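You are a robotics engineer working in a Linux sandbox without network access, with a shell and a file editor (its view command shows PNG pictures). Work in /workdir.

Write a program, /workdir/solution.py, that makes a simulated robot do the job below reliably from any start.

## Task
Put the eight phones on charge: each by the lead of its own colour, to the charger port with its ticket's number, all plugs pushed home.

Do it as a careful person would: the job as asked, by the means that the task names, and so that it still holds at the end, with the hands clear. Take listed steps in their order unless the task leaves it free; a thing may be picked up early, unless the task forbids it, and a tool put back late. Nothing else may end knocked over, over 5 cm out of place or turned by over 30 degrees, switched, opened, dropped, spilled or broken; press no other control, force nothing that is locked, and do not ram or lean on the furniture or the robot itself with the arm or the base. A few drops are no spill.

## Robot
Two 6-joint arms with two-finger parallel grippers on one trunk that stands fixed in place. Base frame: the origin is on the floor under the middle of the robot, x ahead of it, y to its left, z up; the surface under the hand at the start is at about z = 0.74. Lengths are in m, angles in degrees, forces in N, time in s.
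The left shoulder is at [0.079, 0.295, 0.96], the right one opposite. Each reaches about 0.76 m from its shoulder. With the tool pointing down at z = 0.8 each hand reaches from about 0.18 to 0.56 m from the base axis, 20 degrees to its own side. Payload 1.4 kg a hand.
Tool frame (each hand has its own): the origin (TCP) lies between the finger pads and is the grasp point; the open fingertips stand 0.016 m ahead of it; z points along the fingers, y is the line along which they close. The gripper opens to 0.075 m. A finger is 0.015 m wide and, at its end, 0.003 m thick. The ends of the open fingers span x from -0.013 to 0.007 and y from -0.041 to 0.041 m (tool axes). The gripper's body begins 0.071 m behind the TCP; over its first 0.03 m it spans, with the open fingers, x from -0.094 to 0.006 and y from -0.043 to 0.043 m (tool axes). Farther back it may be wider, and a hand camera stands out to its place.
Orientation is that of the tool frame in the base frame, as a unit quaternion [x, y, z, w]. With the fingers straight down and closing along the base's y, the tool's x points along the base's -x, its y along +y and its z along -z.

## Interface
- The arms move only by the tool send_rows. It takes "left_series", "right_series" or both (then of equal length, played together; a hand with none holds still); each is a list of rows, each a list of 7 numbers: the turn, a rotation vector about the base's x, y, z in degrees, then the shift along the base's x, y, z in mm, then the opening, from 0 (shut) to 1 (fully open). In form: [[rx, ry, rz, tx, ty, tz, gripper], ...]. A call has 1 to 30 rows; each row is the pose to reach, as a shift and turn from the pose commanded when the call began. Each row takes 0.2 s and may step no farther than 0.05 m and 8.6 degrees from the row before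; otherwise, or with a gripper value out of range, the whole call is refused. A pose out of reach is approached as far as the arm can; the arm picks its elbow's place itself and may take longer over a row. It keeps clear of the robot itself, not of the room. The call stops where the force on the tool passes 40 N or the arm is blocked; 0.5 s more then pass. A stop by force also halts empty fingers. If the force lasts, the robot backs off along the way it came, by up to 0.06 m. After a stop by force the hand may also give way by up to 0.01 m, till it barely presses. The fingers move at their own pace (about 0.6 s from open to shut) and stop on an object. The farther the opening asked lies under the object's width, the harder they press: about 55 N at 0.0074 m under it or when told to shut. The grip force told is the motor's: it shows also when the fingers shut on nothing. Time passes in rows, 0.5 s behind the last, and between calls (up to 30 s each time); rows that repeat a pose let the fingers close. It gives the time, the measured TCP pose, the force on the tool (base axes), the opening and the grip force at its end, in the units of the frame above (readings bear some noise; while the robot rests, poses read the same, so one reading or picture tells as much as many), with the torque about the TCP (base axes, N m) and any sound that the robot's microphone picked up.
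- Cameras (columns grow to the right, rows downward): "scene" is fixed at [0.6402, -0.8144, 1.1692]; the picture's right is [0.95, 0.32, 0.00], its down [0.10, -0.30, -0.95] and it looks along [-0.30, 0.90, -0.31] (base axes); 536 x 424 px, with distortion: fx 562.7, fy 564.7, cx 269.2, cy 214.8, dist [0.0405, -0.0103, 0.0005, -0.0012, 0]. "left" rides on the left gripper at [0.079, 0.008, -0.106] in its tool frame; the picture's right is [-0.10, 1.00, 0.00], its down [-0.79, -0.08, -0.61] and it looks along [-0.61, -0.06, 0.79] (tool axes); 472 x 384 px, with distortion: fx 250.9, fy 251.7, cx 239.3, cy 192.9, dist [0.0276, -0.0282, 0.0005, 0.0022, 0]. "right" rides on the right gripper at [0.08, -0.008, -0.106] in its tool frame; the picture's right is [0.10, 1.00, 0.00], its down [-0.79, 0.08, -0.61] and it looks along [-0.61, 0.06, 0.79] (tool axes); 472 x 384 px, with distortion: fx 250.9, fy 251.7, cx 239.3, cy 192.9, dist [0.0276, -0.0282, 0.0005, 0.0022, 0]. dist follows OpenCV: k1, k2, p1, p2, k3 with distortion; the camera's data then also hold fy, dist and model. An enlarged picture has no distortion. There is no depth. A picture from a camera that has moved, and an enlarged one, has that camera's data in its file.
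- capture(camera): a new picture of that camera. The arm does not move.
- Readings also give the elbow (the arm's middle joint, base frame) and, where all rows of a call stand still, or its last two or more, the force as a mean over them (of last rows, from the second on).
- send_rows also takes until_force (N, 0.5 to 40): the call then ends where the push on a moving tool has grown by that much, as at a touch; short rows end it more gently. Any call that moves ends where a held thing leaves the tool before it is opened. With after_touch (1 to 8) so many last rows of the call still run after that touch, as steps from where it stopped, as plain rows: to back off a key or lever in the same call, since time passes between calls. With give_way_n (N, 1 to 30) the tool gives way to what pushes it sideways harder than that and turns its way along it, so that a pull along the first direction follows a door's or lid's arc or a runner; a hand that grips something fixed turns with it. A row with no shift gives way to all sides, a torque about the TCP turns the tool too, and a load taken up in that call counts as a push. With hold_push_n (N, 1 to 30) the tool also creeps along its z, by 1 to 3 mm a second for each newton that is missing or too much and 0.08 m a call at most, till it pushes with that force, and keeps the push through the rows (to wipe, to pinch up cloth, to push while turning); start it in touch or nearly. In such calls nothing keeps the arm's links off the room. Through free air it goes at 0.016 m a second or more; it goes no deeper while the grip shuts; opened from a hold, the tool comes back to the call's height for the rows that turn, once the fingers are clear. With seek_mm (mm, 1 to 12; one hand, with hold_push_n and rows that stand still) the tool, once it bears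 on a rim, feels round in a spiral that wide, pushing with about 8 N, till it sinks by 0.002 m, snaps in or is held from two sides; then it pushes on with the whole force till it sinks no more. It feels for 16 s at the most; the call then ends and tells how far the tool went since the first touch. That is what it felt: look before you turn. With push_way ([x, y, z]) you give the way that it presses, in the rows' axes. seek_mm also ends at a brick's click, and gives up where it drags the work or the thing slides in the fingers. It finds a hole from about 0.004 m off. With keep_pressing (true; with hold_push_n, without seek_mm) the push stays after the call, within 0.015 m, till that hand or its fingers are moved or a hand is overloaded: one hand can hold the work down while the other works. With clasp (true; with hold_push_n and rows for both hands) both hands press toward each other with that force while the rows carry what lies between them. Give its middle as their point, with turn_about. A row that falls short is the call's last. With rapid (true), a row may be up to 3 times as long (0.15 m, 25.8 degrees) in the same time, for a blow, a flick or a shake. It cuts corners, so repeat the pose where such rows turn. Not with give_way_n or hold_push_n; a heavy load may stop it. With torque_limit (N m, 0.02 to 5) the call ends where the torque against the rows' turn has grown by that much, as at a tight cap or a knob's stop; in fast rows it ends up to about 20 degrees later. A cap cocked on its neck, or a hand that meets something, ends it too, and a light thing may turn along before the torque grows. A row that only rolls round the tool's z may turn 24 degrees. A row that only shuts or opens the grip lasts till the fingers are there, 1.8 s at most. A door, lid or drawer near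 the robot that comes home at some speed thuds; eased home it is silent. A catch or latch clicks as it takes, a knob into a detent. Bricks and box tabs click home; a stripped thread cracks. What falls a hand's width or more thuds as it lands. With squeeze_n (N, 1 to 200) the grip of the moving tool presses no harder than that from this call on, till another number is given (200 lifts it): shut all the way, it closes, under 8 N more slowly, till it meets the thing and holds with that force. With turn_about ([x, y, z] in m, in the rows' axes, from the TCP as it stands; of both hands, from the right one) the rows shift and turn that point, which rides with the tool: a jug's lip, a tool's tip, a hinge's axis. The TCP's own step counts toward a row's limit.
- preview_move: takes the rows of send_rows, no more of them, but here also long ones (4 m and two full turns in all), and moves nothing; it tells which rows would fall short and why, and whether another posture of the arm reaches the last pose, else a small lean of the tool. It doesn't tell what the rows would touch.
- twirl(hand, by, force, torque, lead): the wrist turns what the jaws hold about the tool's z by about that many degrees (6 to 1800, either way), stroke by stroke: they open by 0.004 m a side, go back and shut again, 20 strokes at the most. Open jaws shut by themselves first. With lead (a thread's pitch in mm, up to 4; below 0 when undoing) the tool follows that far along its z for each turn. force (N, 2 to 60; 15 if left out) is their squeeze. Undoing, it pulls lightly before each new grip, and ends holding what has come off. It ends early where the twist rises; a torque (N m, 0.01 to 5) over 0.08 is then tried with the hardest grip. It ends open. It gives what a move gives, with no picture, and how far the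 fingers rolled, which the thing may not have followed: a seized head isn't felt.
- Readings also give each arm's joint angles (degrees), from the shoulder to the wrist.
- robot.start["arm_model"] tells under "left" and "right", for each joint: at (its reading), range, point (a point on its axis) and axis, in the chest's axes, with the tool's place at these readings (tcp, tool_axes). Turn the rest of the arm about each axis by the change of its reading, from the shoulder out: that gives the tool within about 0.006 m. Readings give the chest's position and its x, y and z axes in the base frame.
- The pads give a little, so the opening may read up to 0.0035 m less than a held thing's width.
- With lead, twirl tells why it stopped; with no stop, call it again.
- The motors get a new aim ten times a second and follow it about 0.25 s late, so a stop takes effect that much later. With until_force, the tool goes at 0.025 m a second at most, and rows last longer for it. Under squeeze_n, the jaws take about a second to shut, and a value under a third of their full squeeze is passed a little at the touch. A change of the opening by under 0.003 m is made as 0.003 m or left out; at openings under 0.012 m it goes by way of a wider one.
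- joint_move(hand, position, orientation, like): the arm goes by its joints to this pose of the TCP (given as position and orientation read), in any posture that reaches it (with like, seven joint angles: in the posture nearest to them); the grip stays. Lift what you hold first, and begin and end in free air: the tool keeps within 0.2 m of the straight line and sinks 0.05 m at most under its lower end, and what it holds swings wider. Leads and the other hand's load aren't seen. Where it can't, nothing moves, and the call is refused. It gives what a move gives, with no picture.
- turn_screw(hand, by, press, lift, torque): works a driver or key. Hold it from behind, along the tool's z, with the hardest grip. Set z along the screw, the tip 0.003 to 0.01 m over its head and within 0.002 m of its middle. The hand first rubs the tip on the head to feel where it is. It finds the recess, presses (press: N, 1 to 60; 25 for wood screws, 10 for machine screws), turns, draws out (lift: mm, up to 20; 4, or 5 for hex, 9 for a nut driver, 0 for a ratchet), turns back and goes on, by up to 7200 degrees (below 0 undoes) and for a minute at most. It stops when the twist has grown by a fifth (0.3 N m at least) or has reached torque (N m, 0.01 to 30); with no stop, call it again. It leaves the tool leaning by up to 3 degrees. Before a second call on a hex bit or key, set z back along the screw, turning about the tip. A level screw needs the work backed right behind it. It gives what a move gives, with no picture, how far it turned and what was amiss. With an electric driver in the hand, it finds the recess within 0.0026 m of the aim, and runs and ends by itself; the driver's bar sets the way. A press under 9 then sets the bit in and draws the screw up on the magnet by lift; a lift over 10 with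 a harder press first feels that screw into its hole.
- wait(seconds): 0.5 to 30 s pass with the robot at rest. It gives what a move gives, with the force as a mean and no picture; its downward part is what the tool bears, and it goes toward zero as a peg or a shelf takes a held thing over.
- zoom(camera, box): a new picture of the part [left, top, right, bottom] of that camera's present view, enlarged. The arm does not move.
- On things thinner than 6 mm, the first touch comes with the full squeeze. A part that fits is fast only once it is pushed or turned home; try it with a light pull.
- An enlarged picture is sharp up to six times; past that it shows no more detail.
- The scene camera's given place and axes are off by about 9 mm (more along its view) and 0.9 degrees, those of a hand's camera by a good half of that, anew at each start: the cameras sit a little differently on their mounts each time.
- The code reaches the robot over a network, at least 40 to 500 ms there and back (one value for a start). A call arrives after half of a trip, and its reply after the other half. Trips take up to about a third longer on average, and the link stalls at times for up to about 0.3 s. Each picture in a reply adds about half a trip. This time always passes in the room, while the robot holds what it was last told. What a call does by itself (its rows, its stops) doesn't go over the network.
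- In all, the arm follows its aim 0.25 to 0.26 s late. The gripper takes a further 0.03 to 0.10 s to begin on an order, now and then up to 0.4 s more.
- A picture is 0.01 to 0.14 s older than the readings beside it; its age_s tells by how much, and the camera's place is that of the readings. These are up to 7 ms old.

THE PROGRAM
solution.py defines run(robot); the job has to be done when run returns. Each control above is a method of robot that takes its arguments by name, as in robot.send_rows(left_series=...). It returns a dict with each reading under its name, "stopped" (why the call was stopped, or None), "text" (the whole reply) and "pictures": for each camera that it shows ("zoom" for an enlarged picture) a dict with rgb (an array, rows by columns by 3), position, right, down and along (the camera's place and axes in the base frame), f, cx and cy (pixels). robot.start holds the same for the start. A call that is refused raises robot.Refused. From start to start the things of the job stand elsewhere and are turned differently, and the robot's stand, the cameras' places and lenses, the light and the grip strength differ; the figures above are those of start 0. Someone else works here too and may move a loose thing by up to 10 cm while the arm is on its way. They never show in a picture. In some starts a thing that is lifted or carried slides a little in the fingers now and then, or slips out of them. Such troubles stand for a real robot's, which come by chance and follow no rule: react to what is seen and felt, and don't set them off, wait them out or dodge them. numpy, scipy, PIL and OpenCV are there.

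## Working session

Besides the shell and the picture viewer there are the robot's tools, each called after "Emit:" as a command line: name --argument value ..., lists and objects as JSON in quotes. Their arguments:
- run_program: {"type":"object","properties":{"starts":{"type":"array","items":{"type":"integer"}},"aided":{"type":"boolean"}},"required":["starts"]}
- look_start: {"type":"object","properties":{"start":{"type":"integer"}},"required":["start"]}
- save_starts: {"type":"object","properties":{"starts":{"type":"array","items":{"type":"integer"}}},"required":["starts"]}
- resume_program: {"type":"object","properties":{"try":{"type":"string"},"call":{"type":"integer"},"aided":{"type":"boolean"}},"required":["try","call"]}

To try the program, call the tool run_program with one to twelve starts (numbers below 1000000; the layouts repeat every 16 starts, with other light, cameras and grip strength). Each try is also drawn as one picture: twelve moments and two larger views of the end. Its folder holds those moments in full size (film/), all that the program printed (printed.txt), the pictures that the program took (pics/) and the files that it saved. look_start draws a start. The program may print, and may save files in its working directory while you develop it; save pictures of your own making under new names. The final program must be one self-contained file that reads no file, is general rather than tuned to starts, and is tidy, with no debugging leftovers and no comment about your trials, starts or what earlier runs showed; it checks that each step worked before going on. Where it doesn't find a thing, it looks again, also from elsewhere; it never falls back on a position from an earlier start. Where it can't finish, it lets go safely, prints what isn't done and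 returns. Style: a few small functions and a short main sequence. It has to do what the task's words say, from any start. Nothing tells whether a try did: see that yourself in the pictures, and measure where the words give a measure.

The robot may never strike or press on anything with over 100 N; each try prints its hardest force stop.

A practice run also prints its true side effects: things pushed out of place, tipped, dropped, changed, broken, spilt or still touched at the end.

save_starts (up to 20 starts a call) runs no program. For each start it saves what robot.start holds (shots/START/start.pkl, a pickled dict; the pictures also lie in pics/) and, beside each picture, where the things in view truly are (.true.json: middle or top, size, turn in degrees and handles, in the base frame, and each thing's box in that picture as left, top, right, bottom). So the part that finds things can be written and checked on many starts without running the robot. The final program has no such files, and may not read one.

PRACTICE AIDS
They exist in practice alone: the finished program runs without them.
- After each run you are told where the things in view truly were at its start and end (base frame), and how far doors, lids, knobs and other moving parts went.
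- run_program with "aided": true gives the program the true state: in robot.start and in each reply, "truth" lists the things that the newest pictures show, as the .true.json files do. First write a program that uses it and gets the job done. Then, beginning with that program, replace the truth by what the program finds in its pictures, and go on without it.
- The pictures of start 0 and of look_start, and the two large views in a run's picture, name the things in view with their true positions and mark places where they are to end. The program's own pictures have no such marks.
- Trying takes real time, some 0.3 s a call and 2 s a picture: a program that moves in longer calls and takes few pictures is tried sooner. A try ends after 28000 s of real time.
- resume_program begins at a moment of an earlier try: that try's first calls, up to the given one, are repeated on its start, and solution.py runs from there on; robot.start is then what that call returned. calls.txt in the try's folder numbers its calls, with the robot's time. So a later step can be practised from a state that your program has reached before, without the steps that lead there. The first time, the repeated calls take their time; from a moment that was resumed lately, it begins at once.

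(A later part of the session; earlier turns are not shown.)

```bash
cd /workdir; cat src/b_plugs.py
```

```text
# ---------------------------------------------------------------- phones and colours

def chroma(rgb):
    """Hue and saturation as a point in a plane, with greys at the origin."""
    red, green, blue = np.moveaxis(rgb / (rgb.max(-1, keepdims=True) + 0.03), -1, 0)
    return np.stack([red - (green + blue) / 2, 0.866 * (green - blue)], -1)


def label_white(view):
    patches = [view.flatten(grid(label, Y * 0.001, X * 0.001, 11, 9)).reshape(-1, 3)
               for label in MARKS["label"] if view.holds(view.project(label), 15)]
    return np.median([np.percentile(patch, 80, axis=0) for patch in patches], axis=0)


def digit_shape(view, centre, half_width, half_length):
    """The big dark figure on a white card that lies flat, scaled to a common height."""
    step = 0.00025
    card = view.flatten(grid(centre, Y * step, X * step, int(half_width / step), int(half_length / step))).mean(2)
    ink = 1 - np.clip(card / np.percentile(card, 80), 0, 1)
    _, parts, stats, _ = cv2.connectedComponentsWithStats((ink > 0.4).astype(np.uint8))
    if len(stats) < 2:
        return np.zeros(28 * 36)
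    left, top, width, height, _ = stats[1 + stats[1:, cv2.CC_STAT_AREA].argmax()]
    spots = grid([left + (width - 1) / 2, top + (height - 1) / 2], X[:2] * height / 32, Y[:2] * height / 32, 14, 17)
    shape = cv2.GaussianBlur(view.sample(spots, ink), (0, 0), 1.2).ravel()
    return (shape - shape.mean()) / np.linalg.norm(shape - shape.mean())


def phone_colour(view, slot):
    return np.median(view.flatten(grid(TICKETS[slot] - X * 0.031, Y * 0.001, X * 0.001, 20, 3)), axis=(0, 1))


def read_rack(arms):
    """For each phone, its colour and the slot of the port whose number is on its ticket."""
    for height in (0.16, 0.18, 0.14):
        colours, tickets, labels = [], [], []
        for slot in range(8):
            if slot % 2 == 0:
                arm, view = look_from(arms, [-0.03, ROW[slot] - 0.055, height], 30 * DEG)
                arm.white = label_white(view)
            close = arm.zoom((MARKS["label"][slot] * 2 + TICKETS[slot]) / 3, 2.8)
            colours.append((phone_colour(view, slot) + phone_colour(close, slot)) / 2 / arm.white)
            tickets.append(digit_shape(close, TICKETS[slot], 0.016, 0.02))
            labels.append(digit_shape(close, MARKS["label"][slot], 0.0115, 0.0112))
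        alike = np.array(tickets) @ np.array(labels).T
        ports = linear_sum_assignment(-alike)[1]
        if alike[range(8), ports].min() > 0.9:
            return np.array(colours), ports
    raise Trouble("the tickets couldn't be read")


def colour_masks(view, white, colours):
    """For each lead, how much each pixel looks like it. The last of the colours is the mat's."""
    rgb = cv2.GaussianBlur(view.rgb, (0, 0), 0.6) / np.float32(white)
    tint = chroma(rgb)
    apart = np.array([np.hypot(tint[..., 0] - a, tint[..., 1] - b) for a, b in np.float32(chroma(colours))])
    masks = [np.clip(0.5 + (np.delete(apart, lead, 0).min(0) - apart[lead]) / 0.08, 0, 1) for lead in range(8)]
    # The white lead is told from grey things by its brightness against the mat.
    pale = np.linalg.norm(chroma(colours), axis=1).argmin()
    mat = rgb[..., 1][apart[-1] < 0.04]
    bright = rgb.min(-1) / (np.median(mat) if len(mat) > 0.1 * apart[0].size else np.percentile(rgb, 97) / 2)
    masks[pale] = np.clip(masks[pale] + np.clip(bright - 1.3, 0, 1) * 3 * (apart[pale] < 0.16), 0, 1)
    masks[pale] *= np.clip((bright - 0.75) / 0.35, 0, 1)
    return np.float32(masks)


# ---------------------------------------------------------------- plugs

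class Shape:
    """A kind of plug. Its frame: the middle of the body's front, x along the tongue, z up."""

    def __init__(self, length, width, height, tongue):
        self.length, self.width, self.height, self.tongue = length, width, height, tongue
        angles = np.array([0, 45, 90, 90, 135, 180, 180, 225, 270, 270, 315, 360]) * DEG
        corners = np.repeat([[1, 1], [-1, 1], [-1, -1], [1, -1]], 3, axis=0) * (np.array([width, height]) / 2 - 0.0014)
        ring = np.c_[np.cos(angles), np.sin(angles)]
        self.body = np.vstack([np.c_[np.full(12, x), corners + ring * radius]
                               for x, radius in ((0, 0.0014), (0.001 - length, 0.0014), (-length, 0.0005))])
        self.boot = np.vstack([np.c_[np.full(12, -length - x), ring * radius] for x, radius in ((0, 0.0035), (0.008, 0.0023), (0.012, 0.0018))])

    def lying(self, x, y, yaw, on_edge=False):
        return pose(Z * yaw, [x, y, (self.width if on_edge else self.height) / 2]) @ pose(X * on_edge * np.pi / 2)


ALL_ROUND = np.arange(0, 360, 10) * DEG
ANY_WAY = np.r_[[12 * DEG] * 3, 0.006, 0.005, 0.005]  # The doubt about a plug that may not lie flat.
WIDE, SLIM = Shape(0.026, 0.017, 0.0095, 0.009), Shape(0.026, 0.013, 0.0085, 0.006)


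def paint(size, *point_sets):
    """The pixels that some convex outlines cover."""
    canvas = np.zeros(size, np.uint8)
    for points in point_sets:
        cv2.fillConvexPoly(canvas, cv2.convexHull(np.round(points * 16).astype(np.int32)), 1, shift=4)
    return canvas


def cord_behind(view, mask, shape, place):
    """How clearly the mask holds a thin cord that leaves a plug's boot, straight or bent."""
    lengths, bends = np.meshgrid(np.arange(4, 29, 2) * 0.001, np.linspace(-70, 70, 20))
    normals = np.stack([np.sin(lengths * bends), np.cos(lengths * bends), 0 * bends], -1)
    boot = pose(Z * heading(place), carry(place, -X * (shape.length + 0.01)) - Z * 0.001)
    arcs = [carry(boot, (Y - normals) / bends[..., None] + normals * aside) for aside in (0, -0.005, 0.005)]
    cord, left, right = [view.flatten(arc, mask) for arc in arcs]
    seen = view.holds(view.project(arcs[0])).sum(1)
    return min(((cord * (1 - (left + right) / 2)).sum(1) / np.maximum(seen, 3)).max() / 0.75, 1)


def match_plug(view, mask, shape, centre, reach, yaws, on_edge=False):
    """The lying pose near a place that best covers the mask, and how well it does."""
    step, half, eye = 0.001, 32, view.place[:3, 3]
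    centre = np.r_[centre[:2], 0.0045]
    spots = grid(centre, X * step, Y * step, half + int(reach / step), half + int(reach / step))
    flat = view.flatten(spots, mask) * (spots[..., 0] < 0.012)
    best = (-1, None)
    for yaw in yaws:
        place = shape.lying(*centre[:2], yaw, on_edge) @ pose(shift=X * shape.length / 2)
        rays = [carry(place, part) - eye for part in (shape.body, shape.boot)]
        body, boot = [(eye + ray * (centre[2] - eye[2]) / ray[:, 2:] - centre)[:, :2] / step + half for ray in rays]
        inside = paint((2 * half + 1,) * 2, body, boot)
        around = cv2.dilate(paint(inside.shape, body), disc(9)) & ~inside
        scores = cv2.matchTemplate(flat, np.float32((inside - 1.0 * around) / inside.sum()), cv2.TM_CCORR)
        i, j = np.unravel_index(scores.argmax(), scores.shape)
        place = shifted(place, spots[i + half, j + half] - centre)
        score = scores[i, j] - 0.05 * on_edge - 0.15 * (1 - cord_behind(view, mask, shape, place))
        if score > best[0]:
            best = score, place
    return best


def outline_points(view, shape, place):
    """Points round the body's outline, in the plug's frame, and the outward direction at each."""
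    pixels = view.project(carry(place, shape.body))
    hull = cv2.convexHull(pixels.astype(np.float32), returnPoints=False).ravel()
    boot = cv2.convexHull(view.project(carry(place, shape.boot)).astype(np.float32))
    size, points, normals = view.pixel_size(place[:3, 3]), [], []
    for first, second in zip(hull, np.roll(hull, -1)):
        along = pixels[second] - pixels[first]
        normal = np.array([along[1], -along[0]]) / max(np.linalg.norm(along), 1e-6)
        count = int(np.linalg.norm(along) * size / 0.0006 + 0.5)
        for part in (np.arange(count) + 0.5) / max(count, 1):
            if cv2.pointPolygonTest(boot, tuple(pixels[first] + part * along), True) * size < -0.001:
                points.append(shape.body[first] * (1 - part) + shape.body[second] * part)
                normals.append(normal * np.sign(normal @ (pixels[first] - pixels.mean(0))))
    return np.array(points), np.array(normals)


def between_fingers(view, shape, place, tool, points):
    """Which points of a held plug the fingers don't hide."""
    eye = carry(inverse(place), view.place[:3, 3])
    depth = carry(inverse(tool) @ place, np.vstack([eye, points]))[:, 0] - TIP[0]
    passing = eye[1] + (points[:, 1] - eye[1]) * depth[0] / (depth[0] - depth[1:])
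    return (depth[1:] > 0.001) | (np.abs(passing) < shape.width / 2 - 0.0008)


def edges_near(view, mask, pixels, normals, reach):
    """Where the mask, or else any even patch, ends near each pixel, and whether it clearly does."""
    steps = np.arange(-2 * reach - 6, 2 * reach + 7) / 2
    places = pixels[:, None] + steps[:, None] * normals[:, None]
    kernel = np.array([[1, 2, 2, 2, 2, 2, 0, -2, -2, -2, -2, -2, -1]], np.float32) / 11
    contrast = np.abs(cv2.filter2D(np.log(view.sample(places) + 15), -1, kernel)).max(2)
    drops = 0.6 * cv2.filter2D(view.sample(places, mask), -1, kernel) + 0.5 * np.tanh(contrast / 0.4)
    best = 6 + (drops - 0.2 * np.abs(steps) / reach)[:, 6:-6].argmax(1)
    rows = np.arange(len(pixels))
    fine = np.clip(peak_offset(*(drops[rows, best + k] for k in (-1, 0, 1))), -1, 1)
    return pixels + (steps[best] + fine / 2)[:, None] * normals, (drops[rows, best] > 0.25) & view.holds(pixels, 3)


def undimmed(view, mask, body):
    """Dark fingers mirror a plug's colour, so pixels much dimmer than its body count less."""
    value = cv2.GaussianBlur(view.rgb.max(2), (0, 0), 0.6)
    inside = paint(mask.shape, view.project(body)) * mask > 0.8
    return mask * np.clip(value / np.percentile(value[inside], 30) / 0.6, 0, 1) ** 2 if inside.any() else mask


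def fit_plug(sights, shape, expected, doubt, tool=None):
    """The pose at which a plug's outline lies on its masks in some views, and the share of it that does.

    The doubt tells how far it may be turned and shifted from the expected pose, about its middle.
    The state's last number is how much wider than the plug its outline looks."""
    middle = pose(shift=-X * shape.length / 2)

    def placed(state):
        return expected @ middle @ pose(state[:3], state[3:6]) @ inverse(middle)

    def misfit(state):
        place = placed(state)
        return np.concatenate([(((view.project(carry(place, points)) - edges) * normals).sum(1) * size + state[6]) * clear / 0.0004
                               for view, size, points, normals, edges, clear in outlines])
    state = np.zeros(7)
    sights = [(view, undimmed(view, mask, carry(expected, shape.body))) for view, mask in sights]
    for reach in (0.004, 0.003, 0.0015, 0.001):
        place, outlines = placed(state), []
        for view, mask in sights:
            size, (points, normals) = view.pixel_size(place[:3, 3]), outline_points(view, shape, place)
            if tool is not None:
                seen = between_fingers(view, shape, place, tool, points)
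                points, normals = points[seen], normals[seen]
            edges = edges_near(view, mask, view.project(carry(place, points)), normals, int(reach / size) + 2)
            outlines.append((view, size, points, normals, *edges))
        state = refine(np.zeros(7), np.diag(np.r_[doubt, 0.00015] ** 2), misfit, state, (reach / 0.0016,) * 2)[0]
    allowed = np.concatenate([clear * (0.75 + size / 0.0008) for _, size, *_, clear in outlines])
    return placed(state), np.mean(np.abs(misfit(state)) < allowed)


def best_fit(sights, shape, starts, doubt, tool=None):
    return max((fit_plug(sights, shape, start, doubt, tool) for start in starts), key=lambda fit: fit[1])


def fit_lying(sight, shape, start):
    """Fit a plug that lies flat. Where its twin touches it, the start may be a plug's width off."""
    upright, across = np.abs(start[2, :3]), np.cross(Z, start[:3, 0])
    doubt = np.r_[DEG + upright * 10 * DEG, 0.0043 - upright * 0.004]
    fit = fit_plug([sight], shape, start, doubt)
    if fit[1] > 0.8:
        return fit
    other = best_fit([sight], shape, [shifted(start, across * aside) for aside in (-0.014, -0.007, 0.007, 0.014)], doubt)
    return other if other[1] > fit[1] + 0.1 else fit


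def best_match(view, mask, shape, centre, yaws):
    return max((match_plug(view, mask, shape, centre, 0.014, yaws, on_edge) for on_edge in (False, True)),
               key=lambda match: match[0])


def plug_spots(view, mask):
    """The few places on the table where the mask is thick and stands alone."""
    spots = grid(np.array([-0.13, view.place[1, 3], 0.0045]), X * 0.001, Y * 0.001, 160, 240)
    flat = view.flatten(spots, mask) * (spots[..., 0] < 0.012)
    flat -= cv2.dilate(cv2.erode(flat, disc(45)), disc(61)).clip(0, flat)
    thick = cv2.GaussianBlur(cv2.blur(flat, (13, 13)) - cv2.blur(flat, (61, 61)), (0, 0), 1.5)
    peaks = np.argwhere((thick > 0.25) & (thick == cv2.dilate(thick, disc(31))))
    return [spots[i, j] for i, j in sorted(peaks, key=lambda peak: -thick[tuple(peak)])[:4]]


def likely_plugs(view, mask, shapes):
    """Scores, kinds and poses of what may be lying plugs of some kinds, the best first."""
    matches = [[best_match(view, mask, shape, spot, ALL_ROUND) for shape in shapes] for spot in plug_spots(view, mask)]
    scores = np.array([[score for score, _ in match] for match in matches]).reshape(-1, len(shapes))
    # The clear finds are of different kinds.
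    kinds, clear = scores.argmax(1), np.flatnonzero(scores.max(1) > 0.6)
    rows, columns = linear_sum_assignment(-scores[clear])
    kinds[clear[rows]] = columns
    found = [(match[kind][0], shapes[kind], match[kind][1]) for match, kind in zip(matches, kinds)]
    return sorted([(score, shape, place) for score, shape, place in found
                   if score > 0.38 and view.holds(view.project(carry(place, shape.body)), 15).all()],
                  key=lambda find: -find[0])


def raised_poses(sights, shape, near):
    """Poses for a plug that may be propped up or hang in the air, from its masks in several pictures."""
    step, steps = 0.0015, np.arange(-30, 31)
    centre = np.r_[near[:2], 0.03]
    cube = centre + np.stack(np.meshgrid(steps, steps, steps, indexing="ij"), -1) * step
    filled = np.mean([view.flatten(cube.reshape(61, -1, 3), mask) for view, mask in sights], 0).reshape(cube.shape[:3])
    filled *= (cube[..., 2] > -0.002) & (cube[..., 0] < 0.002)
    middles = np.array(np.unravel_index(uniform_filter(filled, 7).argsort(None)[-400:], filled.shape)).T
    points = np.vstack([shape.body * [0.96, 0.85, 0.85], np.outer(np.arange(2, 20, 2) * 0.001 + shape.length, -X)])
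    found = []
    for angles in product(range(0, 360, 15), range(-15, 61, 15), range(-60, 91, 30)):
        place = pose(Rotation.from_euler("ZYX", angles, degrees=True).as_rotvec()) @ pose(shift=X * shape.length / 2)
        cells = np.clip(middles[:, None] + np.round(carry(place, points) / step).astype(int), 0, 60)
        scores = filled[cells[..., 0], cells[..., 1], cells[..., 2]].mean(1)
        found.append((scores.max(), shifted(place, cube[tuple(middles[scores.argmax()])])))
    return [place for _, place in sorted(found, key=lambda match: -match[0])[:8]]


def poses_on_charger(view, mask, shape):
    """Poses for a plug on top of the charger, from a picture taken as if that were the table."""
    for label in MARKS["label"]:
        patch = paint(mask.shape, view.project(grid(label, Y * 0.015, X * 0.0135, 1, 1).reshape(-1, 3)))
        mask = mask * (1 - patch * ((mask * patch).sum() > 0.5 * patch.sum()))
    lowered = copy(view)
    for lift in np.array([[0.032, 0, height] for height in (0.038, 0.048, 0.058)]):
        lowered.place = shifted(view.place, -lift)
        yield from [shifted(place, lift) for _, _, place in likely_plugs(lowered, mask, [shape])]


def bridged(cord):
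    """Where a cord passes unseen: it runs on in a line to both sides. Pixels are millimetres."""
    cord, passing = cv2.dilate(cord, disc(3)), np.zeros_like(cord)
    for angle, half_gap in product(ALL_ROUND[:18], (4, 7, 11, 15)):
        steps = np.outer([-1, 1], half_gap + np.array([0, 3, 6])).ravel()
        kernel = np.zeros((45, 45), np.uint8)
        kernel[tuple(22 + np.int32(np.round(np.outer([np.sin(angle), np.cos(angle)], steps))))] = 1
        passing |= cv2.erode(cord, kernel, borderValue=0)
    return passing & ~cord


def heading(place):
    return np.arctan2(place[1, 0], place[0, 0])


def wrapped(angle):
    return (angle + np.pi) % (2 * np.pi) - np.pi
```

```bash
cd /workdir; sed -n 1,400p src/c_work.py
```

```text
# ---------------------------------------------------------------- getting ready

class Plug:
    """One end of a lead, and the mouth that it belongs in. Its lane is the line of the lead's port."""

    AIMS = np.array([[0, 0, 0], [0, 0, 0], [0, 0, -1], [0, 0, 0], [0, 0, 1], [0, 1, 0], [0, 0, 0], [0, -1, 0], [0, 0, -1]])

    def __init__(self, lead, shape, mouth, lane):
        self.lead, self.shape, self.mouth, self.lane, self.twin = lead, shape, mouth, lane, None
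        self.place, self.home, self.in_mouth = shape.lying(-0.1, lane, 0), False, False
        self.sight, self.from_above, self.clutter, self.under = None, None, None, set()
        self.tries, self.moves, self.drags, self.misses, self.presses = 0, 0, 0, 0, 0
        self.bend, self.aims = 0.0, cycle(self.AIMS * 0.0012)

    def __str__(self):
        return f"the {'charger' if self.shape is WIDE else 'phone'} end of the lead for phone {self.lead + 1} from the left"

    @property
    def loose(self):
        return not (self.home or self.in_mouth)

    def lined_up(self, depth, up=0.0):
        """Its pose in line with its mouth, with the body's front at a depth."""
        return pose(shift=self.mouth + X * depth + Z * up)

    def middle(self, place=None):
        return carry(self.place if place is None else place, -X * self.shape.length / 2)


def take_turn(arm, arms):
    """Let go of what is held, and send the other arm out of the way."""
    for other in arms:
        other.let_go()
        if other is not arm and not other.parked:
            other.move(other.base() @ hand_pose([0.27, other.sign * 0.5, 0.97], 20 * DEG))
        other.parked = other is not arm


def look_from(arms, tip, pitch):
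    """Take a picture with shut fingers at a place, by the arm on that side."""
    arm = arms[0] if carry(inverse(arms[0].base()), tip)[1] > 0 else arms[1]
    take_turn(arm, arms)
    arm.opening = 0
    while arm.solve(hand_pose(tip, pitch)) is None and pitch < 40 * DEG:
        pitch += 2 * DEG
    arm.move(hand_pose(tip, pitch))
    return arm, arm.look()


def get_ready(arms):
    """Find the rack with both arms, read it, and list the plugs by their ports from the left."""
    for arm in arms:
        take_turn(arm, arms)
        arm.find_rack()
        for y in (0.12, 0.16, 0.08, 0.2):
            arm.move(hand_pose([-0.17, arm.sign * y, 0.07], 10 * DEG))
            if arm.find_fingers():
                break
        else:
            raise Trouble("the fingers weren't seen")
        arm.look()
    colours, ports = read_rack(arms)
    arms[0].colours = arms[1].colours = np.vstack([colours, np.ones(3)])
    plugs = []
    for lead in ports.argsort():
        port = MARKS["port"][ports[lead]]
        wide, slim = Plug(lead, WIDE, port, port[1]), Plug(lead, SLIM, MARKS["socket"][lead], port[1])
        wide.twin, slim.twin = slim, wide
        plugs += [wide, slim]
    for y in (-0.25, -0.03, 0.19):
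        arms[0].robot.tag = 'over'  #D
        survey(arms, plugs, OUTLOOKS[0], y)
    return plugs


# ---------------------------------------------------------------- finding plugs

# Where the fingertips are held to look over the table: ahead of the robot, aside from the plug, their height and lean.
OUTLOOKS = [(0.292, 0.03, 0.24, 2.5), (0.32, -0.04, 0.16, 13), (0.292, -0.13, 0.24, 2.5), (0.29, 0.13, 0.19, -3),
            (0.41, 0.03, 0.16, 8), (0.292, 0.3, 0.24, 2.5), (0.292, -0.3, 0.24, 2.5)]
CORD = 0.27
TABLE_SPOTS = grid(np.array([-0.14, 0, 0.002]), X * 0.001, Y * 0.001, 130, 400)
REST_SPOTS = TABLE_SPOTS[70:731:10, 100:211:10].reshape(-1, 3)


def plug_mask(view, masks, plug, near):
    """Where a plug's colour shows: filled in under crossing cords, and without its seated twin."""
    mask, size = masks[plug.lead], view.pixel_size(near)
    others = cv2.dilate(masks.sum(0) - mask, disc(5)).clip(0, 1)
    mask = np.maximum(mask, others * cv2.morphologyEx(mask, cv2.MORPH_CLOSE, disc(min(int(0.011 / size), 70) | 1)))
    if not plug.twin.loose:
        parts = [view.project(carry(plug.twin.place, part)) for part in (plug.twin.shape.body, plug.twin.shape.boot)]
        mask = mask * (1 - cv2.dilate(paint(mask.shape, *parts), disc(min(int(0.002 / size), 20) + 3 | 1)))
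    return mask


def note_layers(view, masks, plugs):
    """Note for some plugs which other leads lie across theirs."""
    cords, passing = {}, {}
    for plug in {plug.lead: plug for plug in plugs}.values():
        span = sum(np.linalg.norm(TABLE_SPOTS - end.middle(), axis=2) for end in (plug, plug.twin))
        cord = np.uint8((view.flatten(TABLE_SPOTS, masks[plug.lead]) > 0.5) & (span < CORD + 0.03))
        cords[plug.lead] = cv2.morphologyEx(cord, cv2.MORPH_OPEN, disc(3))
        passing[plug.lead] = bridged(cords[plug.lead])
    for plug in plugs:
        plug.under = plug.under - set(cords) | {
            lead for lead in cords if np.sum(cords[lead] * passing[plug.lead]) > np.sum(cords[plug.lead] * passing[lead]) + 8}


def survey(arms, plugs, outlook, y):
    """Look over the table, and note where the loose plugs lie. Gives the arm, its picture and the masks."""
    ahead, aside, height, pitch = outlook
    distance, y = -arms[0].base()[0, 3], np.clip(y + aside, -0.33, 0.33)
    arm, _ = look_from(arms, [ahead - distance, y, height], (pitch + 100 * (distance - 0.468)) * DEG)
    view = arm.zoom([ahead - distance + 0.03, y, 0], height / 0.14)
    mat = view.project(REST_SPOTS[None])
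    arm.colours[-1] = np.median(view.sample(mat)[view.holds(mat, 1)], axis=0) / arm.white
    masks = colour_masks(view, arm.white, arm.colours)
    near = [plug for plug in plugs if plug.loose and abs(plug.middle()[1] - y) < 0.18]
    for plug in {plug.lead: plug for plug in near}.values():
        ends = {end.shape: end for end in (plug, plug.twin) if end.loose}
        for score, shape, place in likely_plugs(view, plug_mask(view, masks, plug, plug.middle()), list(ends))[::-1]:
            if score > 0.62:
                ends[shape].place = place
    note_layers(view, masks, near)
    return arm, view, masks


def note_clutter(plug):
    """Note how full the table is, leaving out what would move with a plug."""
    view, masks = plug.from_above
    layers = np.array([view.flatten(TABLE_SPOTS, mask) for mask in masks])
    layers[plug.lead] *= np.linalg.norm(TABLE_SPOTS - carry(plug.place, -X * 0.04), axis=2) > 0.06
    if plug.twin.loose:
        layers[plug.lead] += np.linalg.norm(TABLE_SPOTS - plug.twin.middle(), axis=2) < 0.011
    plug.clutter = cv2.blur(np.maximum(layers.max(0), 0.1 * ~view.holds(view.project(TABLE_SPOTS))), (45, 33))


def see_closely(arm, plug, near, yaws, earlier=()):
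    """From an enlarged picture: a loose plug's pose, the share of its outline seen, the sight, and whether
    it is crowded. If it doesn't lie flat, an earlier sight from elsewhere tells how it stands."""
    shape, middle = plug.shape, plug.middle(near)
    view = arm.zoom(middle, min(np.linalg.norm(arm.camera()[:3, 3] - middle) / 0.046, 5))
    masks, eye = colour_masks(view, arm.white, arm.colours), view.place[:3, 3]
    sight = view, plug_mask(view, masks, plug, middle)
    _, start = best_match(*sight, shape, eye + (middle - eye) * (eye[2] - 0.0045) / (eye[2] - middle[2]), yaws)
    place, share = fit_lying(sight, shape, start)
    if share < (0.85 if np.linalg.norm(plug.middle(place) - middle) < 0.006 else 0.95):
        sights = [*earlier, sight]
        starts = [place, near] + (raised_poses(sights, shape, middle) if earlier else [])
        raised, fuller = best_fit(sights, shape, starts, ANY_WAY)
        flat = fit_plug(sights, shape, place, np.r_[[DEG] * 3, [0.0005] * 3])[1]
        if fuller > max(flat + 0.08, 0.6) and plug.middle(raised)[2] > 0.003:
            place, share = raised, fuller
    beside = [carry(place, grid(np.array([-0.017, side * (shape.width / 2 + 0.006), -0.002]), X * 0.0005, Y * 0.0005, 16, 8))
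              for side in (-1, 1)]
    note_plug(plug, place); say('  see', arm.robot.tag, round(share, 2), sixv(gap(np.eye(4), place)), 'moved', mm(plug.middle(place) - middle))  #D
    return place, share, sight, max(view.flatten(spots, masks.sum(0)).mean() for spots in beside) > 0.1


def see_on_charger(arms, plug):
    """Look from two sides for a plug that has popped out of its phone and lies on top of the charger."""
    near, sights, starts = plug.mouth - X * 0.03, [], [plug.lined_up(-0.012)]
    for aside in (0.025, -0.025):
        arm, _ = look_from(arms, [0.0, near[1] + aside, 0.17], 20 * DEG)
        view = arm.zoom(near, 2)
        sights.append((view, plug_mask(view, colour_masks(view, arm.white, arm.colours), plug, near)))
        starts += poses_on_charger(*sights[-1], plug.shape)
    place, share = best_fit(sights, plug.shape, starts, ANY_WAY)
    note_plug(plug, place); say('  see rack', round(share, 2), sixv(gap(np.eye(4), place)), 'moved', mm(X * 0))  #D
    return share, place, sights[-1]


def finds(arms, plug, plugs):
    """Look for a plug from ever more places, first where it is thought to lie; doubtful finds are enlarged.

    Gives for each find its score, its pose, the sight of it, and the picture of the table round it."""
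    guess = plug.middle()
    for outlook in OUTLOOKS:
        arms[0].robot.tag = 'table'  #D
        arm, view, masks = survey(arms, plugs, outlook, guess[1])
        mask = plug_mask(view, masks, plug, guess)
        found = likely_plugs(view, mask, [end.shape for end in (plug, plug.twin) if end.loose])
        for score, _, place in [find for find in found if find[1] is plug.shape][:3]:
            note_plug(plug, place); say(' search', round(float(score), 2), sixv(gap(np.eye(4), place))); arm.robot.tag = 'check'  #D
            sight = view, mask
            if score < 0.8 or plug.tries:
                place, score, sight, _ = see_closely(arm, plug, place, ALL_ROUND)
            yield score, place, sight, (view, masks)
    if plug.shape is SLIM:
        arms[0].robot.tag = 'rack'  #D
        yield (*see_on_charger(arms, plug), survey(arms, plugs, OUTLOOKS[0], plug.mouth[1])[1:])


def search(arms, plug, plugs):
    """Note where a plug lies, by the first clear find or else the best one."""
    best = None
    for find in finds(arms, plug, plugs):
        if find[0] > (best[0] if best else 0.4):
            best = find
        if find[0] > 0.6:
            break
    if best is None:
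        plug.place = plug.shape.lying(-0.1, plug.lane, 0)
        raise Trouble("it wasn't found")
    _, plug.place, plug.sight, plug.from_above = best
    note_clutter(plug)


def see_held(arm, plug, grasped):
    """Find how a plug sits in the hand, and check that it still sits well."""
    tool = arm.true_pose()
    view = arm.zoom(carry(tool @ grasped, -X * 0.008), 5)
    sights = [(view, plug_mask(view, colour_masks(view, arm.white, arm.colours), plug, tool[:3, 3]))]
    doubt = np.r_[DEG, 5 * DEG, 0.7 * DEG, 0.003, 0.0005, 0.0015]
    place, share = fit_plug(sights, plug.shape, tool @ grasped, doubt, tool)
    if share < 0.7:
        slips = [pose(shift=X * slide) for slide in (-0.006, 0.006)] + [pose(Y * tilt, -Z * tilt * 0.015) for tilt in (-0.25, 0.25)]
        place, share = best_fit(sights, plug.shape, [tool @ grasped @ slip for slip in slips] + [place], doubt, tool)
    note_plug(plug, place); say('  held', round(share, 2), sixv(gap(tool @ grasped, place)), 'tip', mm(carry(inverse(place) @ tool, TIP)))  #D
    held = inverse(tool) @ place
    if share < 0.45 or arm.reading("width") < 0.008 or not fits(plug, held):
        raise Trouble("it sits badly in the fingers")
    return held


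def see_seated(view, masks, plug):
    """Note whether a plug is home, or sits badly in its mouth, or isn't there."""
    mask = plug_mask(view, masks, plug, plug.mouth)
    starts = [plug.lined_up(-0.001), plug.lined_up(-0.005)] + [plug.lined_up(-0.002) @ pose(Z * yaw * DEG) for yaw in (-12, 12)]
    fits = [fit_plug([(view, mask)], plug.shape, start, np.r_[DEG, DEG, 4 * DEG, 0.003, 0.001, 0.0002]) for start in starts]
    place, share = max(fits, key=lambda fit: fit[1] + 0.1 * (fit is fits[0]))
    body = paint(mask.shape, view.project(carry(place, plug.shape.body))) > 0
    there = mask[body].mean() > 0.35 and np.maximum(mask, masks.sum(0))[body].mean() > 0.7
    # A taut cord may draw a latched plug a little aside, so one that was pressed again gets more slack.
    slack = plug.presses - 0.25 * plug.in_mouth
    straight = place[0, 3] - plug.mouth[0] > -0.0016 - 0.0007 * slack and abs(heading(place)) < (7 + 8 * slack) * DEG
    plug.home = there and (straight if share > 0.6 else plug.home)
    plug.in_mouth = there and not plug.home
    note_plug(plug, place); say(' inspect', NAMES[plug.lead], 'W' if plug.shape is WIDE else 's', round(share, 2), 'home' if plug.home else 'LOOSE' if there else 'MISSING', sixv(gap(plug.lined_up(0), place)))  #D
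    if there:
        plug.place = place


def inspect(arms, plugs):
    """Look at the mouths of some plugs from above."""
    for slot in range(0, 8, 2):
        near = [plug for plug in plugs if abs(plug.mouth[1] - ROW[slot] + 0.055) < SPACING]
        if near:
            arms[0].robot.tag = 'inspect'  #D
            arm, _ = look_from(arms, [-0.035, ROW[slot] - 0.055, 0.13], 15 * DEG)
        for plug in near:
            view = arm.zoom(plug.middle(plug.lined_up(0)), 4.5)
            see_seated(view, colour_masks(view, arm.white, arm.colours), plug)


# ---------------------------------------------------------------- the order of work

def shuts_in(plug, other, y, margin=0.0):
    """Whether a plug's cord, once it is home, would fence in another plug that lies at y near the rack.

    From a port the cord runs straight out; to a phone it hangs in a loop that swings past the socket."""
    if plug.shape is SLIM:
        along = (y - plug.lane) * np.sign(plug.mouth[1] - plug.lane)
        return (other is not plug.twin) & (along > -0.015 - margin) & (along < abs(plug.mouth[1] - plug.lane) + 0.035 + margin)
    if other is plug.twin:
        return np.abs(y - plug.lane) < 0.028 + margin
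    return (y - plug.lane) * np.sign(other.lane - plug.lane) < 0.022 + margin


def fenced_in(plug, plugs):
    """The plugs that this one would fence in, of leads that are still loose at both ends."""
    return [other for other in plugs if other is not plug and other.loose and other.twin.loose
            and shuts_in(plug, other, other.middle()[1])]


def to_clear(plug, plugs):
    """The plugs to draw back from the rack before this one goes home."""
    return [other for other in fenced_in(plug, plugs) if plug.loose and other.middle()[0] > -0.095 and other.moves < 2]


def burden(plug, plugs):
    """How much speaks against putting a plug home now."""
    others = [other for other in plugs if other.lead != plug.lead and not other.home]
    covered, in_way = any(other.lead in plug.under for other in others), len(to_clear(plug, others))
    if plug.shape is WIDE:
        crosses = any(other.twin.home and (other.lane - plug.lane) * (other.lane - plug.middle()[1]) < 0 for other in others)
        hindrance = 0.1 + 0.5 * (len(fenced_in(plug, others)) + in_way) + 1.5 * (covered + crosses)
    else:
        ports = sum(other.shape is WIDE and shuts_in(plug, other, other.lane, 0.025) for other in others)
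        beneath = sum(other.twin.home and shuts_in(plug, other, other.middle()[1]) for other in others)
        above = sum(other.shape is SLIM and shuts_in(other, plug, plug.middle()[1]) for other in others)
        hindrance = 0.9 + 5 * ports + 4 * covered + in_way + 0.1 * (beneath - above) + 0.01 * plug.lane
    return plug.loose * hindrance + 0.3 * plug.tries


def next_step(plugs):
    """The plug to take next, and the one to put home: the same, unless the first is in its way."""
    due = [plug for plug in plugs if not plug.home and plug.tries < 16 and (plug.shape is WIDE or plug.twin.home)]
    if not due:
        return None, None
    goal = min(due, key=lambda plug: burden(plug, plugs))
    PLAN[:] = [name(goal), round(float(burden(goal, plugs)), 1)]  #D
    return (to_clear(goal, plugs) + [goal])[0], goal


# ---------------------------------------------------------------- taking and laying a plug

# A grip: how far the fingers lean forward, how far the hand is turned against the plug, and where the pads
# are from the middle of its body. Only the first three forward grips can plug it in; the others serve to
# lay it where it can be taken so.
Grip = namedtuple("Grip", "pitch turn behind aside", defaults=(0.0, 0.0, 0.0))
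FORWARD = [Grip(pitch * DEG, behind=behind) for pitch, behind in ((30, 0.0015), (21, 0.0025), (12, 0.004), (0, 0.0))]
SKEWED = [grip._replace(turn=turn * DEG) for turn in (18, -18, 33, -33) for grip in FORWARD[2:]]
BACKWARD = [Grip(pitch * DEG, np.pi) for pitch in (0, 15, 30)]


def by_cord(grip):
    return bool(np.hypot(grip.behind, grip.aside) > 0.02)


def footing(place):
    """An upright frame on the table under the middle of a plug."""
    return pose(Z * heading(place), carry(place, -X * WIDE.length / 2) * [1, 1, 0])


def grip_pose(place, grip, height):
    """The hand over a plug, with its fingertips at a height."""
    return footing(place) @ pose(Z * grip.turn, [-grip.behind, grip.aside, height]) @ hand_pose(-X * 0.0045, grip.pitch)


def underside(plug):
    return max(plug.middle()[2] - np.abs(plug.place[2, 1:3]) @ [plug.shape.width, plug.shape.height] / 2, 0.0)


def reaches(arm, place, grip):
    """Whether an arm can take or lay a plug there, with its camera off the rack and off the robot."""
    if abs(wrapped(heading(place) + grip.turn)) > (105 if grip.pitch > 19 * DEG else 155) * DEG:
        return False
    joints = arm.solve(grip_pose(place, grip, 0))
    return (joints is not None and (arm.chain(joints)[0] @ arm.mount)[0, 3] > 0.2
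            and arm.solve(grip_pose(place, grip, 0.1)) is not None)


def plugging_grips(arm, plug):
    """The grips in which an arm can put a plug home. Now and then only the best one will do."""
    return [grip for grip in FORWARD[:1 if plug.tries % 4 == 3 else 3]
            if arm.solve(grip_pose(plug.lined_up(0.005), grip, plug.mouth[2])) is not None]


def opening_for(plug, grip, crowded):
    return 0.016 if by_cord(grip) else plug.shape.width + (0.007 if crowded else 0.012) + 0.018 * abs(np.sin(grip.turn))


def in_the_way(tool, opening, plugs):
    """How many points of the rack and of seated plugs lie where the open fingers would be."""
    edges = [np.array([x, 0, z]) + np.outer(np.arange(-66, 67), Y * 0.005) for x, z in ((0, 0.038), (0.044, 0.064))]
    seated = [carry(plug.place, np.vstack([plug.shape.body, plug.shape.boot])) for plug in plugs if plug.home]
    ahead, aside, up = (TIP - carry(inverse(tool), np.vstack(edges + seated))).T
    front = np.interp(up, [0, 0.043, 0.065], [0.01, 0.043, 0.09])
    return np.sum((up > -0.002) & (ahead > -0.002) & (ahead < front) & (np.abs(aside) < opening / 2 + 0.005 + 0.12 * up))


def room(plug, points, others):
    """How far some points on the table are from the other leads of some plugs, be they lying or hanging."""
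    view, masks = plug.from_above
    size = view.pixel_size(plug.middle())
    busy = np.uint8(masks[[other.lead for other in others if other.lead != plug.lead]].max(0, initial=0) > 0.5)
    for end in (plug, plug.twin):
        tongue, boot = view.project(carry(end.place, np.outer([0.003, -0.025], X))).astype(int)
        cv2.line(busy, tongue, boot, 0, int((end.shape.width + 0.004) / size))
    free = size * cv2.distanceTransform(1 - cv2.morphologyEx(busy, cv2.MORPH_OPEN, disc(3)), cv2.DIST_L2, 3)
    return view.flatten(np.reshape(points, (1, -1, 3)) + np.outer([0, 0.02], Z)[:, None], np.minimum(free, 1)).min(0)


def cord_grips(plug):
    """Grips along a plug's cord, which is followed from the boot on in the picture from above."""
    view, masks = plug.from_above
    mask = cv2.GaussianBlur(masks[plug.lead], (0, 0), 1.5)
    point, turn, grips = np.array([-0.022, 0, 0.002]), 0.0, []
    for _ in range(11):
        turns = turn + np.linspace(-0.6, 0.6, 25)
        rays = point - np.c_[np.cos(turns), np.sin(turns), 0 * turns][:, None] * np.arange(2, 17, 2)[:, None] * 0.001
        seen = view.flatten(carry(footing(plug.place), rays), mask)
        best = (seen.mean(1) - 0.1 * np.abs(turns - turn)).argmax()
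        if seen[best].mean() < 0.2:
            break
        point, turn = rays[best, 3], turns[best]
        if seen[best, 3] > 0.4:
            grips.append(Grip(0.0, turn, -point[0], point[1]))
    return grips


def drawback(arm, plug, grip, plugs):
    """How much speaks against a grip. Among the cords of seated plugs, which would be pulled out if
    they were caught, a plug is first drawn into the open by its own cord."""
    seated = [other for other in plugs if not other.loose]
    loops = [other for other in seated if not other.twin.loose]
```

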